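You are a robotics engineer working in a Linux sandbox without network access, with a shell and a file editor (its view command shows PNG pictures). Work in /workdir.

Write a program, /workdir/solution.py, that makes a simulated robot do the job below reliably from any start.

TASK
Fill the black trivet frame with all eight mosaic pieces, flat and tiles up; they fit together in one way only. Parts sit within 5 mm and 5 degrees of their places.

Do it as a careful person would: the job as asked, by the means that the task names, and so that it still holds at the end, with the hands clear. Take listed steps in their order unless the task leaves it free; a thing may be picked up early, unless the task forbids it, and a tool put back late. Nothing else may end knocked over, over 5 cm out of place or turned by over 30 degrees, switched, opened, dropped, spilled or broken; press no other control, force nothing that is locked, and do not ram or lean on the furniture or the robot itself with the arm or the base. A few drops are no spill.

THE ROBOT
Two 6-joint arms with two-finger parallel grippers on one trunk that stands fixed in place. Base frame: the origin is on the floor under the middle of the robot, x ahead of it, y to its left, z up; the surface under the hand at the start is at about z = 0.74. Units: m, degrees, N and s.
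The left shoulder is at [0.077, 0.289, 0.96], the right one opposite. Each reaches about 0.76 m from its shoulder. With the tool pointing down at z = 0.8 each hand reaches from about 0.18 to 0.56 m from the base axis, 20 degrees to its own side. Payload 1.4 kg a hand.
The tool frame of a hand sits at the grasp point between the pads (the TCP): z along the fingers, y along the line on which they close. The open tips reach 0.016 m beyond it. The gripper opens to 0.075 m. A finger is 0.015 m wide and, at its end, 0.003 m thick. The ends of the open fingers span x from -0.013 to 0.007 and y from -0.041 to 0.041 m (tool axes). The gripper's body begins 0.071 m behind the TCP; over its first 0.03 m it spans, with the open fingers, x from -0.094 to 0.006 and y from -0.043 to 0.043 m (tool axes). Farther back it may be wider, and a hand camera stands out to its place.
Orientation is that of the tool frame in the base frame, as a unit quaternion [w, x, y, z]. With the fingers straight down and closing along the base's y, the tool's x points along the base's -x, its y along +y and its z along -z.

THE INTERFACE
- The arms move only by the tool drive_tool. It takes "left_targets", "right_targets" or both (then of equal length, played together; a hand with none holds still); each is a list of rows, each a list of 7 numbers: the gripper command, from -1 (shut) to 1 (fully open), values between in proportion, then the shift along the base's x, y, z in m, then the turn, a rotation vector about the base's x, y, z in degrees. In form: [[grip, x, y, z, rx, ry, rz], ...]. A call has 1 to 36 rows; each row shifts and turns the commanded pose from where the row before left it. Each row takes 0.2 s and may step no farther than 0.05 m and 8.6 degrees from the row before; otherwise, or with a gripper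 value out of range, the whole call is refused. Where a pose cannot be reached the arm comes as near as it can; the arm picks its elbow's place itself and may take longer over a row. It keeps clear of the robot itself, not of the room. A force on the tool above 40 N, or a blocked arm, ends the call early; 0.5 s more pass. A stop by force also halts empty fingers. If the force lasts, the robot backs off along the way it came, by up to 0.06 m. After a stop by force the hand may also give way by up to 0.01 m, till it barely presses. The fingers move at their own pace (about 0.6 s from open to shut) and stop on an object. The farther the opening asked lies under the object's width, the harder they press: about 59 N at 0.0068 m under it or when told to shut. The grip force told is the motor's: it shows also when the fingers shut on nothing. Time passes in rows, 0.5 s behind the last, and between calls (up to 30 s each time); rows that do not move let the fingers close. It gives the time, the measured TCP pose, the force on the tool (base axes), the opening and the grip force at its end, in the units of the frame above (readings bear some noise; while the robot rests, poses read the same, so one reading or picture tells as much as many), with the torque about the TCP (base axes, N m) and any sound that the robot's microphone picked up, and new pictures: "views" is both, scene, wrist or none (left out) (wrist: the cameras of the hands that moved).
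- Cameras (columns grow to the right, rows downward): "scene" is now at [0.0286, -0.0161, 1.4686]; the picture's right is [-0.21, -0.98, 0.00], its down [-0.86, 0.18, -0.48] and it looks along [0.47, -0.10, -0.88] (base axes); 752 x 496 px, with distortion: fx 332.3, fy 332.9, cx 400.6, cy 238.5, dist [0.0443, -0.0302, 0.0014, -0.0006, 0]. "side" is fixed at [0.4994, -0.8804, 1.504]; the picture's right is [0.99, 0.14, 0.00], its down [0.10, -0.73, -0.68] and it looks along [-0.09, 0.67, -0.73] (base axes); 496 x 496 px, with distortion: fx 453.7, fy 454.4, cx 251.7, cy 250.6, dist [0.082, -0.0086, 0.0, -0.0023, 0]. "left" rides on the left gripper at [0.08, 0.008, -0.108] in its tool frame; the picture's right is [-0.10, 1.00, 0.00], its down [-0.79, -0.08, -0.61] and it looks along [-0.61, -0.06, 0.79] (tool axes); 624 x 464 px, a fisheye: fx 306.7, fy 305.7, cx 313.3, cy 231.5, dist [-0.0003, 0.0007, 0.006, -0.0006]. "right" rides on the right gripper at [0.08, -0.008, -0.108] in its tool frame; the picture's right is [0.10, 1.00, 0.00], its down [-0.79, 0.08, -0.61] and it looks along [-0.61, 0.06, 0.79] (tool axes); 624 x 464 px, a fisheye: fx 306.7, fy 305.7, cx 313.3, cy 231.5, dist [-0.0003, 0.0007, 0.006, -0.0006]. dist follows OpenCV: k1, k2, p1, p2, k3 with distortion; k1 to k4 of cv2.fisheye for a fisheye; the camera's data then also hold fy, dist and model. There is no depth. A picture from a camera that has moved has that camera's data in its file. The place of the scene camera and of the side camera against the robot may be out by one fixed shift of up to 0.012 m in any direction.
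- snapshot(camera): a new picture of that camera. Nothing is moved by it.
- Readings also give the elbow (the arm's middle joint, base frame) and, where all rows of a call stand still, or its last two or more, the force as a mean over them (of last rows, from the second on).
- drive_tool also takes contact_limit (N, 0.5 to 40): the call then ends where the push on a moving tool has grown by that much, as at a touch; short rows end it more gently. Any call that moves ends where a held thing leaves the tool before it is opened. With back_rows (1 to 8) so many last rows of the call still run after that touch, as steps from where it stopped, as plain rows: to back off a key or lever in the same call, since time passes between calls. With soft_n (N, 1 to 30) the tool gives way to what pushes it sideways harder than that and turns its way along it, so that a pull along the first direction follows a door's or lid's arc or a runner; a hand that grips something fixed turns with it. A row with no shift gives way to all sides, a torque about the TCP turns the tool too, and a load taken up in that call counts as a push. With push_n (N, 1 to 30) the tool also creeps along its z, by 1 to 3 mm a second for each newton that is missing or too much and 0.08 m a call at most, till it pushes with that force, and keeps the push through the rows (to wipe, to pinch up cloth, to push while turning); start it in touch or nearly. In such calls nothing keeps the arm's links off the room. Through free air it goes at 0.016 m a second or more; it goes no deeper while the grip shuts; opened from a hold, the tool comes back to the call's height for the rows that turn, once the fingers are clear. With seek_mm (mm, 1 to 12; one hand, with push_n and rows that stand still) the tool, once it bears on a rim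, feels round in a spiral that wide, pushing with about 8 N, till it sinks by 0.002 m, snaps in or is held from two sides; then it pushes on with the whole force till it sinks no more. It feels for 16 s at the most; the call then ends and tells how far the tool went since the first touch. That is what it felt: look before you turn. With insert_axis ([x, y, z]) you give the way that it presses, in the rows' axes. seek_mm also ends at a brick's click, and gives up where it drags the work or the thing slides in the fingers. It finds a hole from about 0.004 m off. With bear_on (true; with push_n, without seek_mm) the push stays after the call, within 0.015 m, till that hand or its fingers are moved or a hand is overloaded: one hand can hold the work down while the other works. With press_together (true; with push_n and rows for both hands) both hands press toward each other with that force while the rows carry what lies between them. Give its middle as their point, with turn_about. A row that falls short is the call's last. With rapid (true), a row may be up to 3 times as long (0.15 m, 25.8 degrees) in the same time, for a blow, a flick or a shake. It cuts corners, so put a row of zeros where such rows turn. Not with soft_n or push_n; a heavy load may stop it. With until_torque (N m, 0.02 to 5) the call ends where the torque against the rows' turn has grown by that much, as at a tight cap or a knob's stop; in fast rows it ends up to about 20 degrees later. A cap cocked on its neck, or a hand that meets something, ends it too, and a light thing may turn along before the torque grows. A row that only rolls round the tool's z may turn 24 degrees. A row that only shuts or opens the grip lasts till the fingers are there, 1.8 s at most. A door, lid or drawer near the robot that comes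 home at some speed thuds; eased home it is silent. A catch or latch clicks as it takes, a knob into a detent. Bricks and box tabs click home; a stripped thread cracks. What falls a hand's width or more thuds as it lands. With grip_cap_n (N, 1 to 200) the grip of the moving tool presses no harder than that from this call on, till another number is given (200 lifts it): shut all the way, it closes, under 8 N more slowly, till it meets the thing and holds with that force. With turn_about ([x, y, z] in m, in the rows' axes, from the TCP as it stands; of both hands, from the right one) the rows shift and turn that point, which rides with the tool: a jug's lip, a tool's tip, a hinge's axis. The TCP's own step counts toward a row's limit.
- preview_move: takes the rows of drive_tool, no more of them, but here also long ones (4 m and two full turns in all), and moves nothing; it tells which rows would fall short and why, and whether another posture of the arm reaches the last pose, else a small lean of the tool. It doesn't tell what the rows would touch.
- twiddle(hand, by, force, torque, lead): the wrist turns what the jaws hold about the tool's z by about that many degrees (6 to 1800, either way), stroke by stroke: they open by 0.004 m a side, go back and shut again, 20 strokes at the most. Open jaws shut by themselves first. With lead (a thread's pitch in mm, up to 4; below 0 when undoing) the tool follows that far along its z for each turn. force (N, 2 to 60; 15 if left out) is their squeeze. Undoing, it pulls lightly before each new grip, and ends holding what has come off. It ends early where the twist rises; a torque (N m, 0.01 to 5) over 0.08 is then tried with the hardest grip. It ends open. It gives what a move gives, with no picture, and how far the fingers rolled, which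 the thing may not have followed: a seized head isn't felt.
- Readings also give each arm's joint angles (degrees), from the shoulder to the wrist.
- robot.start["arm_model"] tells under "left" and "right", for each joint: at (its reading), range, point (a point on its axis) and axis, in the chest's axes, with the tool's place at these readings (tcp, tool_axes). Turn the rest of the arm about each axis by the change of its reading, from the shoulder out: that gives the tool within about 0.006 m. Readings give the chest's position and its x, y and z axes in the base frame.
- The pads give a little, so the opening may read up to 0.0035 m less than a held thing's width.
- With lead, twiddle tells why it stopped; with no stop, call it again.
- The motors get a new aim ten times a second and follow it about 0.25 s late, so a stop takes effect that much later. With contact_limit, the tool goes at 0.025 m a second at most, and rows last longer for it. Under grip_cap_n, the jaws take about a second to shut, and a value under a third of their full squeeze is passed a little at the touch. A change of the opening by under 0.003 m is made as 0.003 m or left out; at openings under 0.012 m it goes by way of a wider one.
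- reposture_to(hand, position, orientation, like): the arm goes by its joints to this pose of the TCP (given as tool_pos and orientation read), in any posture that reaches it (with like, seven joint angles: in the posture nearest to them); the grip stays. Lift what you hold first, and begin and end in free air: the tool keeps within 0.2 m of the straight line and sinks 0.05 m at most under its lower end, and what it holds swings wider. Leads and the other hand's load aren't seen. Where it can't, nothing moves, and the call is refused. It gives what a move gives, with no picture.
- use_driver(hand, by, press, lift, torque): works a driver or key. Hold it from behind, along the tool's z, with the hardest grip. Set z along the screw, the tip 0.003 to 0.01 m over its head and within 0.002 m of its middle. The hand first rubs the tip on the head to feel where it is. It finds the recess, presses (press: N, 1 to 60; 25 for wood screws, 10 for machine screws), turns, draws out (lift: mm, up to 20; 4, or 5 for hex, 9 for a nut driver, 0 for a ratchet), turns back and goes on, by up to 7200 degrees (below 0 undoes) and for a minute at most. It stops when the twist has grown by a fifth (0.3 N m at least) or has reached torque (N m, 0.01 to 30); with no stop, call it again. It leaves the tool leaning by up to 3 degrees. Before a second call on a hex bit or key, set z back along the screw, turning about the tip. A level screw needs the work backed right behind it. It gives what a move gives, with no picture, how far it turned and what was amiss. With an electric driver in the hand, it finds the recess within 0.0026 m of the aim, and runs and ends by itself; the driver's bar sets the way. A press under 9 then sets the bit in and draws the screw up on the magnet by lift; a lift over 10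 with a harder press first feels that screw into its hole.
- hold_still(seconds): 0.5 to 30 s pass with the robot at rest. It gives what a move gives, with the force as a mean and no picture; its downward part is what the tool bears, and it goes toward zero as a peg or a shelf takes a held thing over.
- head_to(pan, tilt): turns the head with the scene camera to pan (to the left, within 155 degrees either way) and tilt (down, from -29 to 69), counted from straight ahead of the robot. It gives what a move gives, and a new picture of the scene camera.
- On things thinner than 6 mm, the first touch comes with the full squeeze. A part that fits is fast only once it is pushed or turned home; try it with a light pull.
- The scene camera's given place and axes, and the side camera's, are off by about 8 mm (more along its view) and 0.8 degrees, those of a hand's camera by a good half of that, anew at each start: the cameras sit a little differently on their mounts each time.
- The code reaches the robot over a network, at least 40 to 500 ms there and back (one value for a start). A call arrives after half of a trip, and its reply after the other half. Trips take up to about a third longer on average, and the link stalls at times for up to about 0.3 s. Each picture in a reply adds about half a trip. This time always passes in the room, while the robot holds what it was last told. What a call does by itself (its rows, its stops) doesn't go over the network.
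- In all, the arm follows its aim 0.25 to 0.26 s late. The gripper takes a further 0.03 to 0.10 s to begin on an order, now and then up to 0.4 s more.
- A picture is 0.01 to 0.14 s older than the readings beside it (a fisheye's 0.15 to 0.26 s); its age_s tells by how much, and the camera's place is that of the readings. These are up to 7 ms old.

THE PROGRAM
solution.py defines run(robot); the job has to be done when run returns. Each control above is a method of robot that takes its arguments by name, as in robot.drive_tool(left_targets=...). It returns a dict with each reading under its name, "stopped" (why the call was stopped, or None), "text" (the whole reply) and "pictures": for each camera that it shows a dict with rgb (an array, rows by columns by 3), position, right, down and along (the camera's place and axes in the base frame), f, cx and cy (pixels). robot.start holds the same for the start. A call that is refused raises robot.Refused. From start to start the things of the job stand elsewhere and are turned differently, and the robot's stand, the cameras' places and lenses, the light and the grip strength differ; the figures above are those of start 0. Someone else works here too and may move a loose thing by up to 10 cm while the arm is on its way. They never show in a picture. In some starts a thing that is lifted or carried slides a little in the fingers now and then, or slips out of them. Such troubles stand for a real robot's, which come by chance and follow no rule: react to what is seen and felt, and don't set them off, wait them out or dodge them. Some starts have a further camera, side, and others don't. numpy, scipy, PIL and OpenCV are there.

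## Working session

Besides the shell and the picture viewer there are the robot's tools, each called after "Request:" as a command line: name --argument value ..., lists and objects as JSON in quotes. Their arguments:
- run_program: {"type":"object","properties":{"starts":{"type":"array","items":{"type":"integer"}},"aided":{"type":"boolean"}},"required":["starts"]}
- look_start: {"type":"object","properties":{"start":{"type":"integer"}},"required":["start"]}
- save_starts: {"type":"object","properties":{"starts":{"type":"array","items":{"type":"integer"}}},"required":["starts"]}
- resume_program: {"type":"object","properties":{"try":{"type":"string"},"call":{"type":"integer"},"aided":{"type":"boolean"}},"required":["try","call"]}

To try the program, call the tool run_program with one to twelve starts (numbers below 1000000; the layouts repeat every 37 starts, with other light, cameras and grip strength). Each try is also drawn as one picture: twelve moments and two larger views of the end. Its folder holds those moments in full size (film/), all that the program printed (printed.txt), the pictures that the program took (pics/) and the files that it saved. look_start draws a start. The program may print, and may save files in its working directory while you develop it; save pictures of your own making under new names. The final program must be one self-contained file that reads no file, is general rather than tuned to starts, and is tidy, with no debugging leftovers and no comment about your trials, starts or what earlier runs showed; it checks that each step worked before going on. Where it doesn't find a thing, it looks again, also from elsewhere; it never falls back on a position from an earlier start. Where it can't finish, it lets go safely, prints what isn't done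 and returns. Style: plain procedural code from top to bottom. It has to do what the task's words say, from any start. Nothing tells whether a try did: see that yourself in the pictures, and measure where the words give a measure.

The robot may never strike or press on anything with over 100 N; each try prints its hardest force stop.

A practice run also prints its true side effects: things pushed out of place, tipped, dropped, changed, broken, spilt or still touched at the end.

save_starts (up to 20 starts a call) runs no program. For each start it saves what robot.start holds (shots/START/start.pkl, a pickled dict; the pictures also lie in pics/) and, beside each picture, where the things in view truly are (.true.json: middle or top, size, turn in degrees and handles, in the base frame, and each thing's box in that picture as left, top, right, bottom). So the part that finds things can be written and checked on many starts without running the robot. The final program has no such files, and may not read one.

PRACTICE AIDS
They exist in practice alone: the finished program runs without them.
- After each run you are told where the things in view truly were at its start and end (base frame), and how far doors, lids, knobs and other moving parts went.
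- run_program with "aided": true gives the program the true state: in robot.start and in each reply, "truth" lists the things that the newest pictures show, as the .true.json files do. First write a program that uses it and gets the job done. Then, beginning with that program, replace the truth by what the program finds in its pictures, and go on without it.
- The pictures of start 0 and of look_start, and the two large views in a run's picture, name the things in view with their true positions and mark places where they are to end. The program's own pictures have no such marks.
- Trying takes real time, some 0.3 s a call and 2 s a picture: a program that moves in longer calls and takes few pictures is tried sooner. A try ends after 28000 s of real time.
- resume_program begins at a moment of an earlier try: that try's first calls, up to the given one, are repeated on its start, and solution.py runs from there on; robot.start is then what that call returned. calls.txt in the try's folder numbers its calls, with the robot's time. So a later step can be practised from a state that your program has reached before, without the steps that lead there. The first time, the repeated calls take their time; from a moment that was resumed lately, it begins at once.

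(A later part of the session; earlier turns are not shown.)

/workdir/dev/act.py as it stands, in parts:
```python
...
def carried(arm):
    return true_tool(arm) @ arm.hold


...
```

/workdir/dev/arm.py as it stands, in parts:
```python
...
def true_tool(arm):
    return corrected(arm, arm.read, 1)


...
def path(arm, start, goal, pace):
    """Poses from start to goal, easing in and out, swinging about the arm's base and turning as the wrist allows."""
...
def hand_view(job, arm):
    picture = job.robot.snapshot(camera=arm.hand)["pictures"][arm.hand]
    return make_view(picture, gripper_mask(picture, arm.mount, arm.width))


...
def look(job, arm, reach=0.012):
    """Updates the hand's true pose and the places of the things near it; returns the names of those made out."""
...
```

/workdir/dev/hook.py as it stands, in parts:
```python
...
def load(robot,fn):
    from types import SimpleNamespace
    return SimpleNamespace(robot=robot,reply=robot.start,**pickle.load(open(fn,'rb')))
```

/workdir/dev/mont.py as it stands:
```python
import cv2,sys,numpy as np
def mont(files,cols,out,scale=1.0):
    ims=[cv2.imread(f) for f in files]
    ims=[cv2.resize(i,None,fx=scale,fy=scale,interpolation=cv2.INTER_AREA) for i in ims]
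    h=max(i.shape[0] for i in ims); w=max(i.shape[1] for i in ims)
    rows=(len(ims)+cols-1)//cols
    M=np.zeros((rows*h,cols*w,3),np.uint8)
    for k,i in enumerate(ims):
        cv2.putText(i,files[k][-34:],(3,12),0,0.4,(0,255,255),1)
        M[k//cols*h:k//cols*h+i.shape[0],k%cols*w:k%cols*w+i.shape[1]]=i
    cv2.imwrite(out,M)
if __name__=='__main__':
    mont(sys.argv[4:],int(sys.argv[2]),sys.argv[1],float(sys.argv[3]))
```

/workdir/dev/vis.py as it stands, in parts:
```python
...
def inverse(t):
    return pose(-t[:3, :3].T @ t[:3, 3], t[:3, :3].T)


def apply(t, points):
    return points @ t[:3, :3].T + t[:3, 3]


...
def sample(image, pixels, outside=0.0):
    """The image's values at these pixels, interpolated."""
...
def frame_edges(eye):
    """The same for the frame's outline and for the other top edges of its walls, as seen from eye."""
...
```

```bash
cd /workdir; wc -l runs/012_start9/out.txt; sed -n 12,190p runs/012_start9/out.txt | cut -c1-170
```

```text
288 runs/012_start9/out.txt
[8] look red 60/0.89 frame 70/0.94
[8] quarter [17.9 18.6 16.7 18.1]
[8] plan white left 13 lean 14 cost 5.6 [0.3 0.1]
[11] look red 60/0.97 white 48/0.95 green 60/0.87
[11] plan white left 13 lean 14 cost 5.6 [0.3 0.1]
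[13] look red 26/0.99 white 44/0.91 green 60/0.91
[13]   pick miss [  1.3  -1.2 -25.1   0.1  -0.   -0.7]
[16]   at grasp [ 0.  -0.7 -0.   0.2  0.2  0.1]
[19] held white 30/0.86 [-1.4 -0.1  0.4  0.6 -0.4 -0.1]
[19] look red 16/0.97 green 60/0.90
[21] held white 30/0.95 [-0.3 -0.2  0.4 -0.3 -0.6 -0.2]
[21] look red 27/0.98 teal 60/0.97
[24]   set down [-0.4 -0.4 -0.3 -0.2]
[27] look red 42/0.87 teal 60/0.97 white 46/0.80
--- saved at call 27 clock 54.6 placed 0
[27] plan white right 31 lean 14 cost 2.2 direct
[30] look red 60/0.91 white 48/0.93
[30] plan white right 31 lean 14 cost 2.2 direct
[32] look red 60/0.84 white 39/0.90
[32]   pick miss [  1.5   1.5 -25.2   0.2   0.3  -0.1]
[34]   at grasp [ 0.3 -0.9 -0.9  0.1  0.3 -0.1]
[37] held white 26/0.95 [-2.   0.4 -0.4 -0.7 -1.1 -1. ]
[37] look red 60/0.86
[39] held white 25/0.86 [-1.5  0.5  1.8 -0.5  0.4 -0.5]
[39] look red 13/0.97 grey 20/0.90 frame 45/0.85
[39]   enter 0 free 1000.0 of 1000.0 off [ 0.6 -3.1 38.5  0.7  0.9  2.1] levels [38.5 38.1 38.3 38.6]
[41] held white 26/0.69 [-1.4 -1.4  0.9  0.1 -4.8 -0.5]
[41] look grey 13/0.72 frame 45/0.77
[41]   enter 1 free 1000.0 of 1000.0 off [ 2.3 -4.9 18.8  0.1 -4.1  2.5] levels [17.7 19.5 19.7 19.8]
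[41]   home 0 rim -2.7 off 5.6 depth 9.7 levels [17.7 19.5 19.7 19.8]
[44] held white 26/0.83 [ 0.7  1.4 -0.1 -1.1  4.  -0.4]
[44] look grey 22/0.99 frame 46/0.77
[44]   home 1 rim 2.7 off 1.1 depth 9.0 levels [18.8 17.  17.4 17.9]
[46] held white 25/0.80 [-0.2 -0.3 -0.5  0.5 -3.1  0.2]
[46] look grey 19/0.99 frame 47/0.80
[46]   home 2 rim 4.0 off 1.8 depth 2.2 levels [10.7 10.2 10.4 10.6]
[48] held white 25/0.70 [ 0.1 -0.5 -0.8  0.8 -1.2  0.4]
[48] look grey 19/0.99 frame 47/0.75
[48]   home 3 rim 4.4 off 2.3 depth 1.3 levels [9.6 9.6 9.4 9.3]
[51] look red 17/1.00 grey 32/1.00 white 43/0.85 frame 58/0.82
[51] askew white 0.85 heights [8.2 8.8 8.7 8.6]
[51]   seated? white False [-6.6 -2.   0.4 -0.3 -1.2 -1. ]
--- saved at call 51 clock 96.8 placed 0
[51] plan white right 32 lean 22 cost 2.8 direct
[53] look red 14/0.98 grey 29/0.93 white 48/0.90 frame 60/0.90
[53] plan white right 32 lean 22 cost 2.8 direct
[55] look grey 22/1.00 white 43/0.93 frame 57/0.88
[55]   pick miss [  0.4  -0.5 -28.    0.1  -0.1  -0.5]
[58]   at grasp [ 0.5 -0.6 -0.3 -0.1  0.2 -0.4]
[61] held white 25/0.98 [-0.9 -0.4  0.3  0.1  0.6 -0. ]
[61] look grey 23/0.97 frame 45/0.76
[63] held white 24/0.96 [ 0.3 -0.1 -0.2  0.2  0.1  0. ]
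[63] look grey 14/0.75 frame 46/0.87
[63]   enter 0 free 1000.0 of 1000.0 off [-3.  -2.1 37.9 -0.3  0.3 -0.3] levels [38.1 37.9 37.8 37.6]
[65] held white 26/0.80 [-2.7  0.9  3.  -1.4 -0.9 -0.3]
[65] look frame 45/0.81
[65]   enter 1 free 1000.0 of 1000.0 off [ 2.8 -0.1 18.4  0.8 -0.9  0.4] levels [17.8 18.2 18.6 19. ]
[65]   home 0 rim -2.0 off 4.8 depth 9.8 levels [17.8 18.2 18.6 19. ]
[67] held white 27/0.81 [-0.7  0.2  0.9 -0.7 -0.6 -0.4]
[67] look grey 13/0.77 frame 46/0.82
[67]   home 1 rim 1.7 off 2.6 depth 7.9 levels [15.9 16.  16.3 16.6]
[70] held white 28/0.72 [-0.6  0.3  0.9  0.1 -0.2  0.2]
[70] look grey 14/0.88 frame 46/0.84
[70]   home 2 rim 2.1 off 0.7 depth 12.2 levels [20.2 20.2 20.3 20.4]
[72] held white 28/0.73 [-0.3  0.   0.2 -0.1 -0.4 -0.1]
[72] look grey 14/0.93 frame 47/0.79
[72]   home 3 rim 3.3 off 0.9 depth -0.5 levels [7.5 7.6 7.6 7.6]
[75] look grey 25/1.00 white 47/0.90 frame 58/0.89
[75] askew white 0.91 heights [9.6 9.6 9.2 8.9]
[75]   seated? white False [-7.4 -1.   1.2 -0.7  0.1 -0.9]
--- saved at call 75 clock 125.0 placed 0
[75] plan white right 33 lean 28 cost 3.6 direct
[77] look grey 24/0.94 white 48/0.89 frame 60/0.90
[77] plan white right 33 lean 28 cost 3.6 direct
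[79] look grey 13/0.98 white 45/0.74 frame 48/0.80
[79]   pick miss [  1.4   0.6 -28.7  -1.   -2.7  -0.8]
[82]   at grasp [ 0.8 -0.8  0.   0.1  0.3 -0.3]
[85] held white 28/0.84 [ 0.2  0.1 -0.7 -0.5  1.5 -0.1]
[85] look grey 14/1.00 frame 46/0.77
[87] held white 29/0.83 [ 0.3  0.  -0.2 -0.8  1.9 -0.9]
[87] look frame 44/0.69
[87]   enter 0 free 1000.0 of 1000.0 off [-1.5  0.5 36.9  0.2  2.   1. ] levels [37.4 36.5 36.5 36.5]
[89] held white 29/0.75 [-1.5  0.4  1.6 -0.5 -0.1  0.3]
[89] look frame 46/0.90
[89]   enter 1 free 1000.0 of 1000.0 off [-0.6 -0.8 18.1  0.8  2.1  1.1] levels [18.3 17.3 17.6 17.9]
[89]   home 0 rim 1.1 off 1.7 depth 9.3 levels [18.3 17.3 17.6 17.9]
[92] held white 29/0.77 [-0.6  0.2  0.8 -0.2 -0.1  0. ]
[92] look grey 12/0.75 frame 45/0.88
[92]   home 1 rim 2.5 off 2.4 depth 8.3 levels [16.5 16.3 16.3 16.3]
[96] held white 29/0.74 [-0.4  0.1  0.6 -0.  -0.3 -0. ]
[96] look frame 46/0.84
[96]   home 2 rim 2.4 off 0.4 depth 9.6 levels [17.7 17.7 17.7 17.6]
[98] held white 29/0.67 [-0.3 -0.1  0.5 -0.  -0.1 -0. ]
[98] look frame 46/0.79
[98]   home 3 rim 4.1 off 1.4 depth 1.8 levels [10.2 10.3 10.   9.8]
[101] look grey 14/0.76 white 48/0.94 frame 60/0.87
[101] askew white 0.94 heights [9.5 9.5 9.2 8.9]
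[101]   seated? white False [-9.5  1.   1.2 -0.7  0.1 -0.8]
--- saved at call 101 clock 154.9 placed 0
[101] plan white right 31 lean 14 cost 3.7 direct
[103] look red 18/0.98 grey 32/0.99 white 48/0.90 frame 63/0.87
[103] plan white right 31 lean 14 cost 3.7 direct
[105] look grey 23/0.92 white 41/0.89 frame 56/0.85
[105]   pick miss [ -0.4   2.9 -26.5  -0.5  -0.3  -0.2]
[107]   at grasp [ 0.6  0.3 -1.  -0.2  0.3 -0.5]
[110] held white 24/0.73 [-0.2  0.3 -1.2  0.5 -0.4  0.3]
[110] look grey 21/0.99 frame 46/0.79
[112] held white 26/0.91 [-0.5  0.3  1.1 -1.5  1.2 -2. ]
[112] look grey 14/0.79 frame 45/0.79
[112]   enter 0 free 1000.0 of 1000.0 off [ 0.6  1.  36.3  0.8  1.1  2.6] levels [36.3 35.8 36.1 36.4]
[114] held white 26/0.90 [-1.1  0.4  1.  -0.7 -0.7  0.1]
[114] look frame 45/0.80
[114]   enter 1 free 1000.0 of 1000.0 off [ 0.4  0.3 18.2  1.5  0.3  2.4] levels [17.6 17.4 18.1 18.7]
[114]   home 0 rim -0.4 off 3.2 depth 9.4 levels [17.6 17.4 18.1 18.7]
[117] held white 26/0.84 [-0.5  0.2  0.6 -0.5 -0.4 -0.3]
[117] look grey 14/0.88 frame 45/0.77
[117]   home 1 rim 0.5 off 2.3 depth 10.1 levels [18.1 18.3 18.5 18.7]
[121] held white 27/0.79 [-0.6 -0.2  0.1  0.8 -3.1  0.3]
[121] look grey 20/0.94 frame 45/0.72
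[121]   home 2 rim 1.0 off 1.8 depth 12.1 levels [20.1 21.5 21.2 20.8]
[123] held white 27/0.81 [ 0.8 -0.2 -0.6 -0.5  3.2  0.2]
[123] look grey 14/0.93 frame 46/0.76
[123]   home 3 rim 3.3 off 1.1 depth 0.1 levels [8.7 8.4 8.3 8.1]
[126] look red 13/1.00 grey 30/1.00 white 46/0.90 frame 58/0.83
[126] askew white 0.90 heights [8.1 8.5 8.4 8.3]
[126]   seated? white False [-6.3  0.4  0.2 -0.3 -0.8 -0.7]
--- saved at call 126 clock 185.1 placed 0
[126] plan white right 32 lean 22 cost 4.2 direct
[128] look red 16/1.00 grey 30/1.00 white 48/0.88 frame 61/0.88
[128] plan white right 32 lean 22 cost 4.2 direct
[130] look white 43/0.93 frame 57/0.83
[130]   pick miss [  0.6  -0.6 -27.1   0.    0.   -0.2]
[132]   at grasp [ 0.1  1.  -0.4 -0.1 -0.  -0.2]
[135] held white 24/0.93 [-1.1 -0.4 -0.2  0.2  0.7  0.6]
[135] look frame 46/0.82
[137] held white 24/0.90 [ 0.6 -0.1 -0.3  0.2  0.4 -0.4]
[137] look frame 44/0.78
[137]   enter 0 free 1000.0 of 1000.0 off [-0.8  0.  36.1 -0.5  0.7 -0.1] levels [36.5 36.2 35.9 35.7]
[139] held white 24/0.86 [-1.5  0.3  1.2 -0.7 -0.9  0.3]
[139] look frame 45/0.79
[139]   enter 1 free 1000.0 of 1000.0 off [ 0.1 -0.8 19.6  0.2 -0.3 -0.2] levels [19.4 19.6 19.6 19.7]
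[139]   home 0 rim 0.7 off 2.1 depth 11.4 levels [19.4 19.6 19.6 19.7]
[142] held white 26/0.81 [-0.8  0.2  0.9 -0.1 -0.1  0.2]
[142] look frame 45/0.79
[142]   home 1 rim 1.8 off 1.4 depth 8.5 levels [16.6 16.5 16.6 16.6]
[144] held white 25/0.77 [-0.8  0.3  0.6 -0.8 -0.8 -0.2]
[144] look frame 45/0.76
[144]   home 2 rim 2.4 off 1.4 depth 1.3 levels [ 9.3  9.6  9.9 10.2]
[147] look white 47/0.90 frame 58/0.88
[147] askew white 0.90 heights [9.8 9.6 9.3 8.9]
[147]   seated? white False [-6.6 -1.7  1.3 -0.8  0.4  0.5]
--- saved at call 147 clock 210.0 placed 0
[147] plan white right 34 lean 34 cost 4.7 direct
[149] look white 48/0.87 frame 58/0.91
[149] plan white right 34 lean 34 cost 4.7 direct
[151] look white 47/0.86 frame 48/0.84
[151]   pick miss [  1.8   1.3 -27.7   0.1  -0.9  -0.6]
[153]   at grasp [ 0.9  0.4 -0.2 -0.3  0.3 -0.3]
[156] held white 28/0.99 [ 0.7 -0.4 -0.9  0.3 -1.  -0.1]
[156] look frame 46/0.82
[158] held white 28/0.88 [ 0.1  0.  -0.3 -0.1  1.6 -0.2]
[158] look frame 44/0.82
[158]   enter 0 free 1000.0 of 1000.0 off [-0.9  1.4 34.5 -0.   1.8  0.3] levels [35.  34.1 34.  33.9]
[160] held white 28/0.83 [ 0.1 -0.2 -0.5  0.3 -0.   0.4]
[160] look frame 46/0.91
[160]   enter 1 free 1000.0 of 1000.0 off [-2.9  0.4 19.4 -0.4  2.  -0.1] levels [20.1 19.2 19.  18.7]
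[160]   home 0 rim 3.9 off 1.2 depth 10.7 levels [20.1 19.2 19.  18.7]
[162] held white 28/0.83 [ 0.5  0.  -0.6 -0.   0.2 -0.1]
[162] look frame 45/0.93
[162]   home 1 rim 4.3 off 1.7 depth 1.2 levels [10.6  9.6  9.4  9.2]
[165] look white 48/0.94 frame 46/0.85
[165] askew white 0.94 heights [9.8 9.7 9.3 8.8]
[165]   seated? white True [-2.5 -0.6  1.3 -0.9  0.3  0.1]
--- saved at call 165 clock 232.4 placed 1
[165] plan green left 33 lean 28 cost 4.0 direct
[168] look green 60/0.94
[168] plan green left 33 lean 28 cost 4.3 direct
[170] look green 58/0.91
[170]   pick miss [  0.2   0.2 -26.5   0.2  -0.2   0.3]
```

```bash
cd /workdir; python dev/mont.py /tmp/m.jpg 2 1.0 runs/012_start9/dbg/0039.jpg runs/012_start9/dbg/0048.jpg runs/012_start9/dbg/0051.jpg runs/012_start9/dbg/0072.jpg; sed -n 190,290p runs/012_start9/out.txt | cut -c1-170
```

```text
[170]   pick miss [  0.2   0.2 -26.5   0.2  -0.2   0.3]
[175]   at grasp [-0.9  0.8  0.3 -0.1 -0.1 -0.1]
[178] held green 41/0.92 [-0.5  0.2 -1.4 -0.1 -0.3 -0.5]
[178] look 
[180] held green 41/0.91 [-1.  -0.4  1.1  0.5 -0.   0.4]
[180] look red 33/0.99
[181] held green 43/0.87 [-0.4 -0.1  0.5  0.1 -0.1 -0. ]
[181] look red 33/0.97 frame 50/0.57 white 14/0.89
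[181]   enter 0 free -1.8 of 3.9 off [ 6.7 -0.4 31.4  0.1 -0.2 -1.2] levels [31.3 31.3 31.4 31.4 31.5]
[184] held green 43/0.88 [-0.3 -0.2  0.5  0.2  0.1  0.1]
[184] look red 40/0.97 frame 54/0.59 white 13/0.85
[184]   enter 1 free 3.7 of 3.8 off [ 1.4  1.9 30.   0.   0.4 -0. ] levels [30.2 30.  30.  30.  29.9]
[186] held green 43/0.89 [ 0.2  0.1 -0.1  0.  -0.   0.2]
[186] look red 41/0.92 frame 52/0.63 white 13/0.91
[186]   enter 2 free 3.8 of 4.0 off [ 1.1  1.  22.1  0.   0.2 -0.2] levels [22.2 22.1 22.1 22.1 22. ]
[186]   home 0 rim -3.0 off 5.8 depth 14.0 levels [22.2 22.1 22.1 22.1 22. ]
[189] held green 43/0.88 [ 0.2  0.1 -0.2  0.1  0.   0. ]
[189] look red 40/0.98 frame 56/0.59 white 12/0.91
[189]   home 1 rim 2.1 off 1.6 depth 9.9 levels [18.3 18.  18.1 18.1 17.9]
[191] held green 42/0.84 [ 0.1 -0.2 -0.2  0.1 -0.6 -0.2]
[191] look red 41/0.96 frame 58/0.53 white 27/0.90
[191]   home 2 rim 2.3 off 3.7 depth -0.5 levels [7.7 7.5 7.6 7.7 7.6]
[194] look red 38/0.98 green 60/0.90 frame 61/0.57 white 43/0.99
[194] askew green 0.90 heights [8.1 8.2 8.3 8.4 8.7]
[194]   seated? green False [-7.8 -0.3  0.3  0.2 -0.6  0.6]
--- saved at call 194 clock 278.1 placed 1
[194] plan green right 31 lean 14 cost 6.0 direct
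[197] look green 60/0.95 frame 64/0.58 white 39/1.00
[197] plan green right 32 lean 22 cost 6.8 direct
[199] look green 58/0.96 frame 55/0.64 white 36/0.93
[199]   pick miss [  1.    0.1 -26.   -0.1   0.   -0.5]
[201]   at grasp [-0.6  0.4 -0.2 -0.2  0.1 -0.1]
[204] held green 43/0.84 [-1.  -0.6  1.8  0.2  0.2  0.8]
[204] look frame 41/0.69 white 11/0.82
[206] held green 43/0.89 [-0.4 -0.   0.4 -0.1 -0.2 -0.2]
[206] look frame 39/0.76 white 15/0.85
[206]   enter 0 free 1.4 of 3.9 off [ 2.3 -2.2 33.6 -0.4  0.2  0. ] levels [33.5 33.8 33.6 33.5 33.4]
[209] held green 42/0.95 [ 0.1  0.  -0.1  0.   0.1  0.1]
[209] look frame 39/0.75 white 16/0.99
[209]   enter 1 free 2.1 of 4.0 off [ 1.7 -0.9 28.8 -0.1  0.4 -0.1] levels [29.  28.9 28.8 28.8 28.6]
[211] held green 43/0.87 [ 0.  -0.  -0.  -0.5  0.1 -0.3]
[211] look frame 38/0.76 white 16/1.00
[211]   enter 2 free 0.7 of 4.0 off [ 3.2 -0.5 22.   0.2  0.6  0.2] levels [22.3 21.9 22.  22.  21.7]
[215] held green 42/0.92 [-0.2  0.   0.2  0.3 -0.1  0.1]
[215] look frame 39/0.76 white 15/1.00
[215]   enter 3 free 4.9 of 4.0 off [-1.  -0.5 26.6 -0.1  0.5 -0.1] levels [26.8 26.7 26.6 26.6 26.4]
[217] held green 43/0.86 [ 0.2  0.  -0.3  0.2  0.   0.2]
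[217] look frame 38/0.72 white 16/0.99
[217]   enter 4 free 3.6 of 3.9 off [ 0.2  0.2 23.9 -0.2  0.2 -0.5] levels [23.9 24.  23.9 23.8 23.7]
[219] held green 43/0.84 [-0.3 -0.   0.4 -0.3 -0.  -0.2]
[219] look frame 38/0.75 white 24/1.00
[219]   enter 5 free 3.8 of 4.1 off [ 0.2  0.4 17.8 -0.2  0.3 -0.2] levels [17.8 17.9 17.8 17.7 17.5]
[219]   home 0 rim -1.5 off 4.3 depth 9.5 levels [17.8 17.9 17.8 17.7 17.5]
[223] held green 42/0.89 [ 0.4  0.2 -0.6  0.3  0.2  0.2]
[223] look frame 41/0.70 white 20/0.98
[223]   home 1 rim 1.3 off 3.9 depth 8.8 levels [17.3 17.4 17.2 17.  16.8]
[227] held green 42/0.87 [ 0.2  0.1 -0.2 -0.1  0.1 -0.1]
[227] look frame 39/0.73 white 18/1.00
[227]   home 2 rim 2.1 off 0.7 depth 9.9 levels [18.2 18.1 18.1 18.1 17.9]
[229] held green 42/0.85 [ 0.1 -0.  -0.2  0.1  0.1 -0. ]
[229] look frame 38/0.73 white 24/1.00
[229]   home 3 rim 0.7 off 2.1 depth 4.6 levels [12.7 12.9 12.8 12.7 12.6]
[231] held green 42/0.91 [ 1.   0.  -0.8 -0.4  0.   0.3]
[231] look frame 38/0.69 white 28/1.00
[231]   home 4 rim 1.8 off 1.0 depth 0.7 levels [8.9 8.7 8.7 8.8 8.7]
[234] look green 60/0.91 frame 52/0.55 white 43/0.81
[234] askew green 0.91 heights [7.5 8.  8.1 8.2 8.8]
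[234]   seated? green True [-4.  -1.7 -0.1  0.1 -1.5  0.4]
--- saved at call 234 clock 331.5 placed 2
[234] plan teal left 6 lean 5 cost 5.0 [0.3 0. ]
[237] look red 26/0.99 teal 60/0.93 frame 50/0.76 white 48/0.97 green 56/0.90
[237] plan teal left 6 lean 5 cost 5.0 [0.3 0. ]
[239] look teal 60/0.81 frame 26/0.83 white 0/0.00 green 0/0.00
[239]   pick miss [ -0.8  -1.1 -25.2   0.1  -0.3  -0.2]
[241]   at grasp [ 0.6  0.4 -0.9  0.   0.3 -0.1]
[244] held teal 54/0.88 [ 0.3  0.1 -0.5 -0.2 -0.1  0.1]
[244] look frame 20/0.85 white 0/0.00 green 0/0.00
[246] held teal 54/0.77 [-0.3 -0.3  0.3  0.9  1.3  0.2]
[246] look red 60/0.97 frame 44/0.33 white 46/0.97 green 60/0.97
   !call 248 drive_tool stopped in row 4 (left hand): the force on the tool changed by as much as was asked; the commanded pose now li []
[248]   set down [4.4 4.5 4.6 4.5 4.6]
[251] look red 60/0.99 teal 60/0.80 frame 43/0.73 white 48/1.00 green 60/0.97
--- saved at call 251 clock 369.7 placed 2
[251] plan teal right 37 lean 14 cost 1.4 direct
[254] look red 54/1.00 teal 60/0.89
[254] plan teal right 37 lean 14 cost 1.4 direct
[256] look red 26/1.00 teal 53/0.82
[256]   pick miss [  0.2   1.5 -22.6  -0.4  -0.1   0.3]
[258]   at grasp [ 1.1  0.8 -0.6 -0.1 -0.2  0.3]
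[261] held teal 44/0.88 [ 0.6  0.1 -1.7 -0.2 -1.  -0.1]
[261] look 
[263] held teal 43/0.81 [-0.6 -0.1  0.4  0.5 -0.5 -0.1]
[263] look red 15/0.95
[264] held teal 42/0.82 [ 0.1 -0.  -0.   0.1  0.1  0. ]
[264] look 
[265] held teal 42/0.71 [ 0.   0.  -0.1 -0.1  0.   0. ]
[265] look 
TROUBLE lost sight of frame
PLACED ['white', 'green']
```

View /tmp/m.jpg

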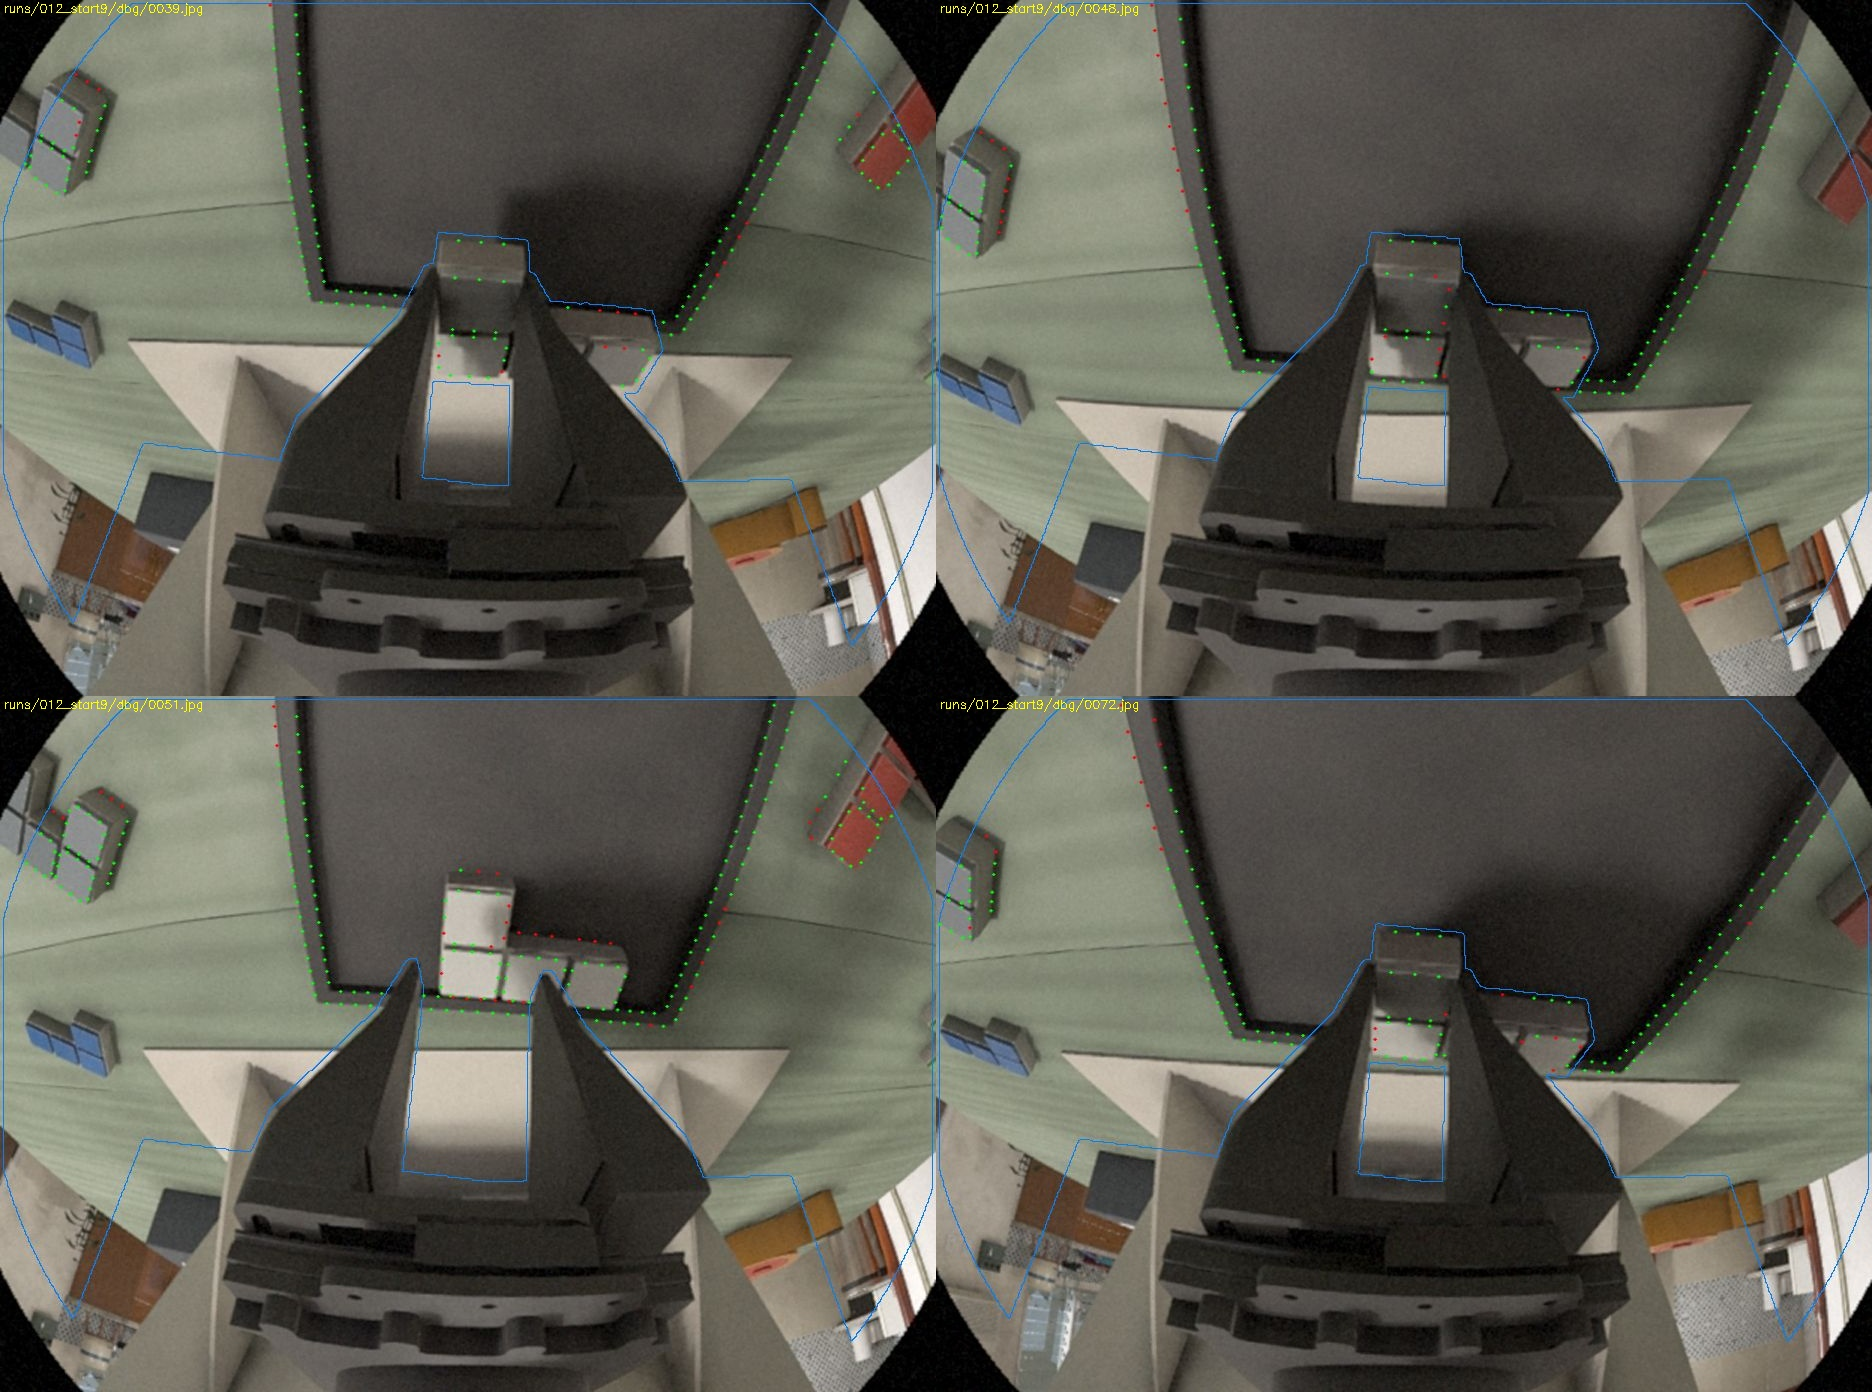

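```bash
cd /workdir; ls runs/012_start9/pics | sed -n 9,22p | tr '\n' ' '; python - <<'E'
import cv2,numpy as np,glob
def crop(n,x0,y0,w,h,s=5):
    f=glob.glob('runs/012_start9/pics/%03d_*.png'%n)[0]
    im=cv2.imread(f)[y0:y0+h,x0:x0+w]
    return cv2.resize((255*(im/255.)**.7).astype(np.uint8),None,fx=s,fy=s,interpolation=cv2.INTER_CUBIC)
import os
fs=sorted(glob.glob('runs/012_start9/pics/*.png')); print([os.path.basename(f) for f in fs[-40:]])
E
```

```text
001_left.json 001_left.png 002_right.json 002_right.png 006_scene.json 006_scene.png 010_right.json 010_right.png 015_left.json 015_left.png 017_left.json 017_left.png 024_left.json 024_left.png ['183_right.png', '185_right.png', '187_right.png', '190_right.png', '193_right.png', '197_left.png', '199_left.png', '208_left.png', '210_left.png', '211_left.png', '215_left.png', '217_left.png', '220_left.png', '222_left.png', '225_left.png', '229_right.png', '231_right.png', '237_right.png', '239_right.png', '242_right.png', '244_right.png', '248_right.png', '250_right.png', '252_right.png', '257_right.png', '261_right.png', '263_right.png', '265_right.png', '268_right.png', '272_left.png', '274_left.png', '279_left.png', '282_left.png', '287_left.png', '291_right.png', '293_right.png', '298_right.png', '300_right.png', '301_right.png', '302_right.png']
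```

```bash
cd /workdir; cat > dev/data.py <<'E'
import pickle,glob,os,json,copy,cv2,numpy as np
from types import SimpleNamespace
def looks(run):
    """yield (call, hand, reach, job, picture, truth) for each kept look"""
    run=glob.glob('/workdir/runs/%s*'%run)[0]
    log,keep=pickle.load(open(run+'/log.pkl','rb'))
    fs=[f for f in sorted(glob.glob(run+'/pics/*.png'),key=lambda f:int(os.path.basename(f).split('_')[0])) if f.endswith(('left.png','right.png')) and not os.path.basename(f).startswith('000')]
    js=[json.load(open(f[:-3]+'json')) for f in fs]; k=0; out=[]
    for n,hand,reach,st,pic in keep:
        while not(fs[k].endswith(hand+'.png') and np.allclose(js[k]['position'],pic['position'],atol=2e-4)): k+=1
        out.append(SimpleNamespace(n=n,hand=hand,reach=reach,st=st,pic=pic,file=fs[k])); k+=1
    return out
def picture(e): return {**e.pic,'rgb':cv2.imread(e.file)[...,::-1].copy()}
def job_of(e):
    p=picture(e)
    return SimpleNamespace(robot=SimpleNamespace(snapshot=lambda camera:{'pictures':{camera:p}}),**copy.deepcopy(e.st))
E
cd dev; python - <<'E'
from data import *
L={e.n:e for e in looks('012')}; print(len(L))
def crop(n,x0,y0,w=190,h=140,s=5):
    im=cv2.imread(L[n].file)[y0:y0+h,x0:x0+w]
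    return cv2.resize((255*(im/255.)**.65).astype(np.uint8),None,fx=s,fy=s,interpolation=cv2.INTER_CUBIC)
cv2.imwrite('/tmp/m.jpg',np.vstack([np.hstack([crop(48,270,140),crop(229,220,120)]),np.hstack([crop(234,230,90),crop(263,220,120)])]))
E
```

```text
92
```

View /tmp/m.jpg

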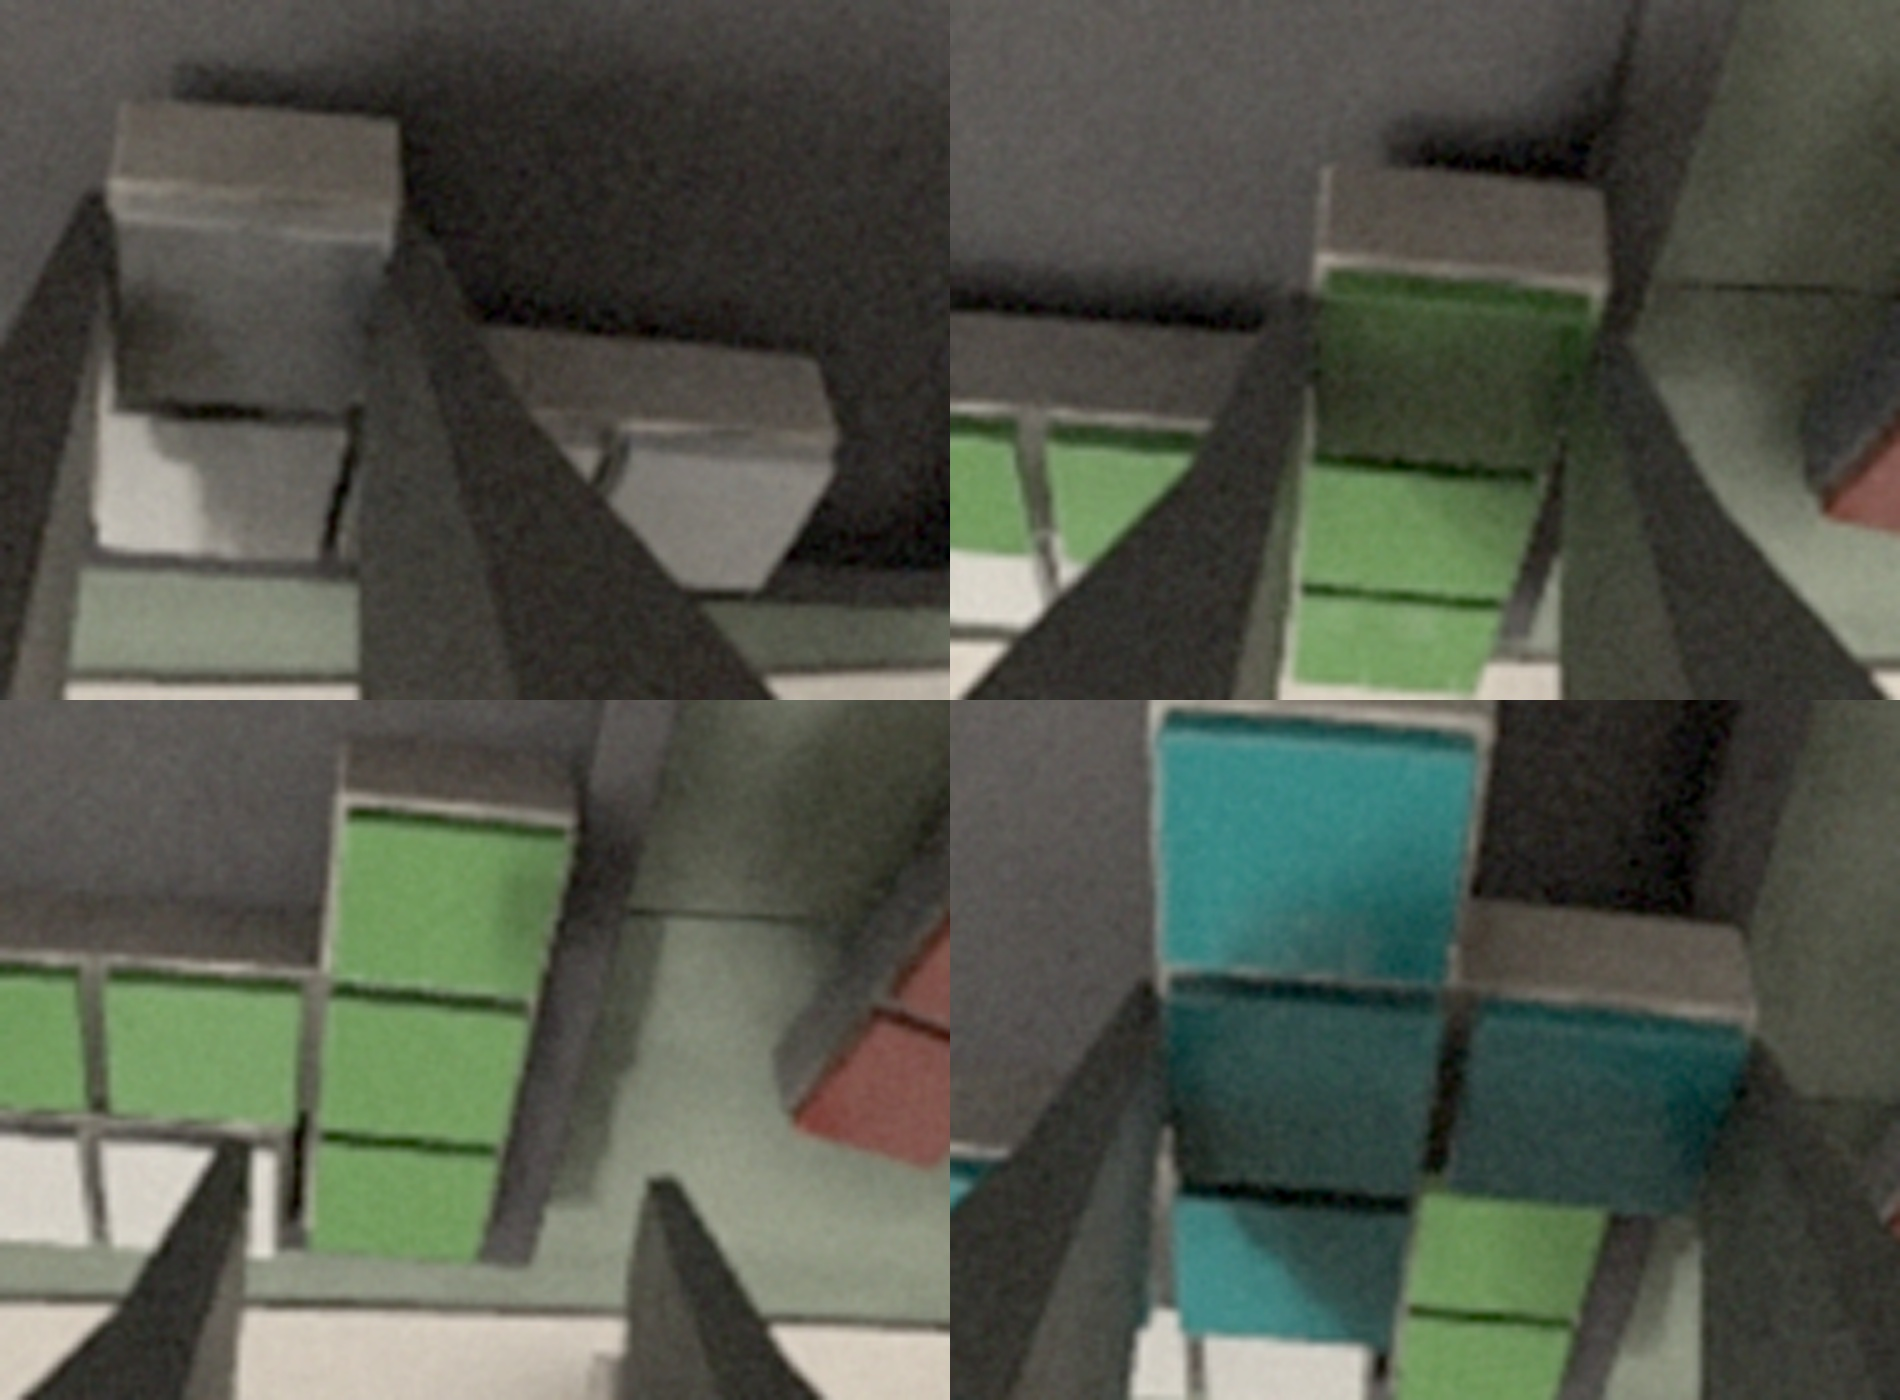

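```bash
cd /workdir/dev; cat > cal.py <<'E'
import sys,vis,arm,act
from act import *
from data import *
np.set_printoptions(precision=2,suppress=True,linewidth=200)
def collect(runs,stride=1):
    S=[]
    for run in runs:
      for e in looks(run)[::stride]:
        job=job_of(e); a=job.arms[e.hand]
        v0=hand_view(job,a); clear0=v0['clear'].copy()
        seen=look(job,a,e.reach)
        cam=true_tool(a)@a.mount
        th={n:job.things[n] for n in seen if n!=a.held}
        if th: S.append(dict(view=a.view,cam=cam,things=th,held=False,n=(run,e.n),others={n:t for n,t in job.things.items() if n not in th and n!=a.held},askew=set(job.askew)))
        if a.held in seen: S.append(dict(view=v0,cam=cam,things={a.held:carried(a)},held=True,n=(run,e.n),others={},askew=set()))
    return S
NAMES=['top_half_front','top_half_back','tilefoot_half','tilefoot_h','base_half','base_h','foot_half','foot_h','fr_top_half','fr_top_h','fr_foot_half','brink_out_h','pocket_half','polarity','f','k1','floor']
def system(s):
    names=list(s['things'])
    if s['held']: slack={'camera':FIXED,names[0]:np.array([.01,.01,.01,.1,.1,.1])}
    else:
        slack={n:ON_TABLE for n in names}; slack[names[0]]=FIXED; slack['camera']=np.array([.02,.02,.02,.1,.1,.1])
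        for n in s['askew']:
            if n in slack and n!=names[0]: slack[n]=ANYHOW
    d={}
    s['cam'],s['things'],q=fit(s['view'],s['cam'],s['things'],slack,s['others'],widths=(1.5,1,.7,.7),debug=d)
    eye=s['cam'][:3,3]; J=[];G=[];r=[];K=[];V=s['view']
    for i,n in enumerate(names,1):
        if n not in d: continue
        px,nr,of,st,kd,idx,gain=d[n]; T=s['things'][n]
        P,_,O,_=frame_edges(apply(inverse(T),eye)) if n=='frame' else vis.PIECE_EDGES[n]
        P,O=P[idx],O[idx]; W=apply(T,P); Ow=O@T[:3,:3].T
        w=st*np.exp(-.5*(of/1.5)**2); j=w.argmax(1); ar=np.arange(len(j)); res=of[ar,j]; ok=(st[ar,j]>.3)&(abs(res)<2.2)
        go=(gain*Ow).sum(1)*1e-3; gu=gain@T[:3,2]*1e-3; front=((eye-W)*Ow).sum(1)>0
        g=np.zeros((len(j),len(NAMES))); cls=np.zeros(len(j),int)
        def put(m,a,b=None):
            if a: g[m,NAMES.index(a)]=go[m]
            if b: g[m,NAMES.index(b)]=gu[m]
            cls[m]=NAMES.index(a or b)
        if n=='frame':
            put((kd==OUTLINE)&(P[:,2]>.005),'fr_top_half','fr_top_h'); put((kd==OUTLINE)&(P[:,2]<.005),'fr_foot_half')
            inner=(O*P).sum(1)<0
            put((kd==BRINK)&~inner,None,'brink_out_h'); put((kd==BRINK)&inner,'pocket_half','fr_top_h'); g[:,NAMES.index('pocket_half')]*=-1
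        else:
            half=np.array([((p-CELLS[n])@o)[np.linalg.norm((p-CELLS[n])[:,:2],axis=1).argmin()] for p,o in zip(P,O)])
            put((kd==TILE_TOP)&front,'top_half_front'); put((kd==TILE_TOP)&~front,'top_half_back')
            put((kd==LESSER)&(half<.012),'tilefoot_half','tilefoot_h'); put((kd==LESSER)&(half>.012),'base_half','base_h'); put(kd==FOOT,'foot_half','foot_h')
            if not s['held'] and T[2,3]>.744: g[:,NAMES.index('floor')]=gu
        a,b=[sample(V['smooth'],px+nr*(res[:,None]+k)).mean(-1)+3 for k in(-1.5,1.5)]
        g[:,NAMES.index('polarity')]=np.log(a/b)
        rad=px-[V['cx'],V['cy']]; g[:,NAMES.index('f')]=(rad*nr).sum(1)*.01; g[:,NAMES.index('k1')]=(rad*nr).sum(1)*(rad**2).sum(1)/V['f']**2*.01
        rows=np.zeros((len(j),6*(len(names)+1))); rows[:,:6]=-np.c_[gain,np.cross(W-eye,gain)]; rows[:,6*i:6*i+6]=np.c_[gain,np.cross(W-T[:3,3],gain)]
        J.append(rows[ok]);G.append(g[ok]);r.append(res[ok]);K.append(cls[ok])
    if not J: return None
    return np.concatenate(J),np.concatenate(G),np.concatenate(r),np.concatenate(K),1/np.concatenate([slack['camera']]+[slack[n] for n in names])**2,q
def solve(Y,fixed=()):
    p=np.zeros(len(NAMES)); Ws=[np.ones(len(y[2])) for y in Y]
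    for it in range(8):
        H=np.diag([1e9 if n in fixed else 1. for n in NAMES]);b=np.zeros(len(NAMES));E=[]
        for (J,G,r,K,st,q),w in zip(Y,Ws):
            A=np.linalg.inv(J.T*w@J+np.diag(st)*.1); B=G.T*w@J
            H+=G.T*w@G-B@A@B.T; b+=G.T@(w*r)-B@A@(J.T@(w*r)); E.append(A)
        p=np.linalg.solve(H,b); R=[]
        for i,((J,G,r,K,st,q),A) in enumerate(zip(Y,E)):
            e=r-G@p; e=e-J@(A@(J.T@(Ws[i]*e))); R.append(e); Ws[i]=1/(1+(e/.4)**2)
    R=np.concatenate(R);K=np.concatenate([y[3] for y in Y]); sd=np.sqrt(np.diag(np.linalg.inv(H)))*.35
    for k,n in enumerate(NAMES): print('%-16s %6.2f +-%.2f  n %5d mad %.2f'%(n,p[k],sd[k],(K==k).sum(),np.median(abs(R[K==k])) if (K==k).any() else 0))
    print('mad',np.median(abs(R)))
    return dict(zip(NAMES,p))
if __name__=='__main__':
    S=collect(sys.argv[1:])
    Y=[y for y in map(system,S) if y]
    solve(Y); solve(Y,('f','k1'))
E
time python cal.py 012
```

```text
top_half_front    -0.08 +-0.01  n  2647 mad 0.19
top_half_back      0.03 +-0.01  n  3467 mad 0.18
tilefoot_half     -0.04 +-0.01  n  2323 mad 0.39
tilefoot_h        -0.18 +-0.02  n     0 mad 0.00
base_half         -0.21 +-0.01  n  2080 mad 0.49
base_h             0.21 +-0.02  n     0 mad 0.00
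foot_half         -0.31 +-0.02  n  1160 mad 0.23
foot_h             0.97 +-0.03  n     0 mad 0.00
fr_top_half        0.04 +-0.10  n  2839 mad 0.13
fr_top_h          -0.44 +-0.13  n     0 mad 0.00
fr_foot_half       1.06 +-0.07  n   113 mad 0.22
brink_out_h       -0.49 +-0.13  n   141 mad 0.16
pocket_half        0.64 +-0.09  n  2923 mad 0.16
polarity           0.21 +-0.01  n     0 mad 0.00
f                  0.58 +-0.09  n     0 mad 0.00
k1                -0.36 +-0.04  n     0 mad 0.00
floor             -0.78 +-0.11  n     0 mad 0.00
mad 0.19856895310731532
top_half_front    -0.08 +-0.01  n  2647 mad 0.20
top_half_back      0.05 +-0.01  n  3467 mad 0.18
tilefoot_half     -0.04 +-0.01  n  2323 mad 0.40
tilefoot_h        -0.18 +-0.02  n     0 mad 0.00
base_half         -0.20 +-0.01  n  2080 mad 0.48
base_h             0.23 +-0.02  n     0 mad 0.00
foot_half         -0.32 +-0.02  n  1160 mad 0.24
foot_h             0.96 +-0.03  n     0 mad 0.00
fr_top_half        0.32 +-0.09  n  2839 mad 0.13
fr_top_h          -0.43 +-0.14  n     0 mad 0.00
fr_foot_half       1.12 +-0.07  n   113 mad 0.21
brink_out_h       -0.49 +-0.13  n   141 mad 0.19
pocket_half        0.90 +-0.08  n  2923 mad 0.16
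polarity           0.20 +-0.01  n     0 mad 0.00
f                  0.00 +-0.00  n     0 mad 0.00
k1                -0.00 +-0.00  n     0 mad 0.00
floor             -0.46 +-0.10  n     0 mad 0.00
mad 0.2007720409948177
real	0m31.346s
user	0m28.550s
sys	0m2.049s
```

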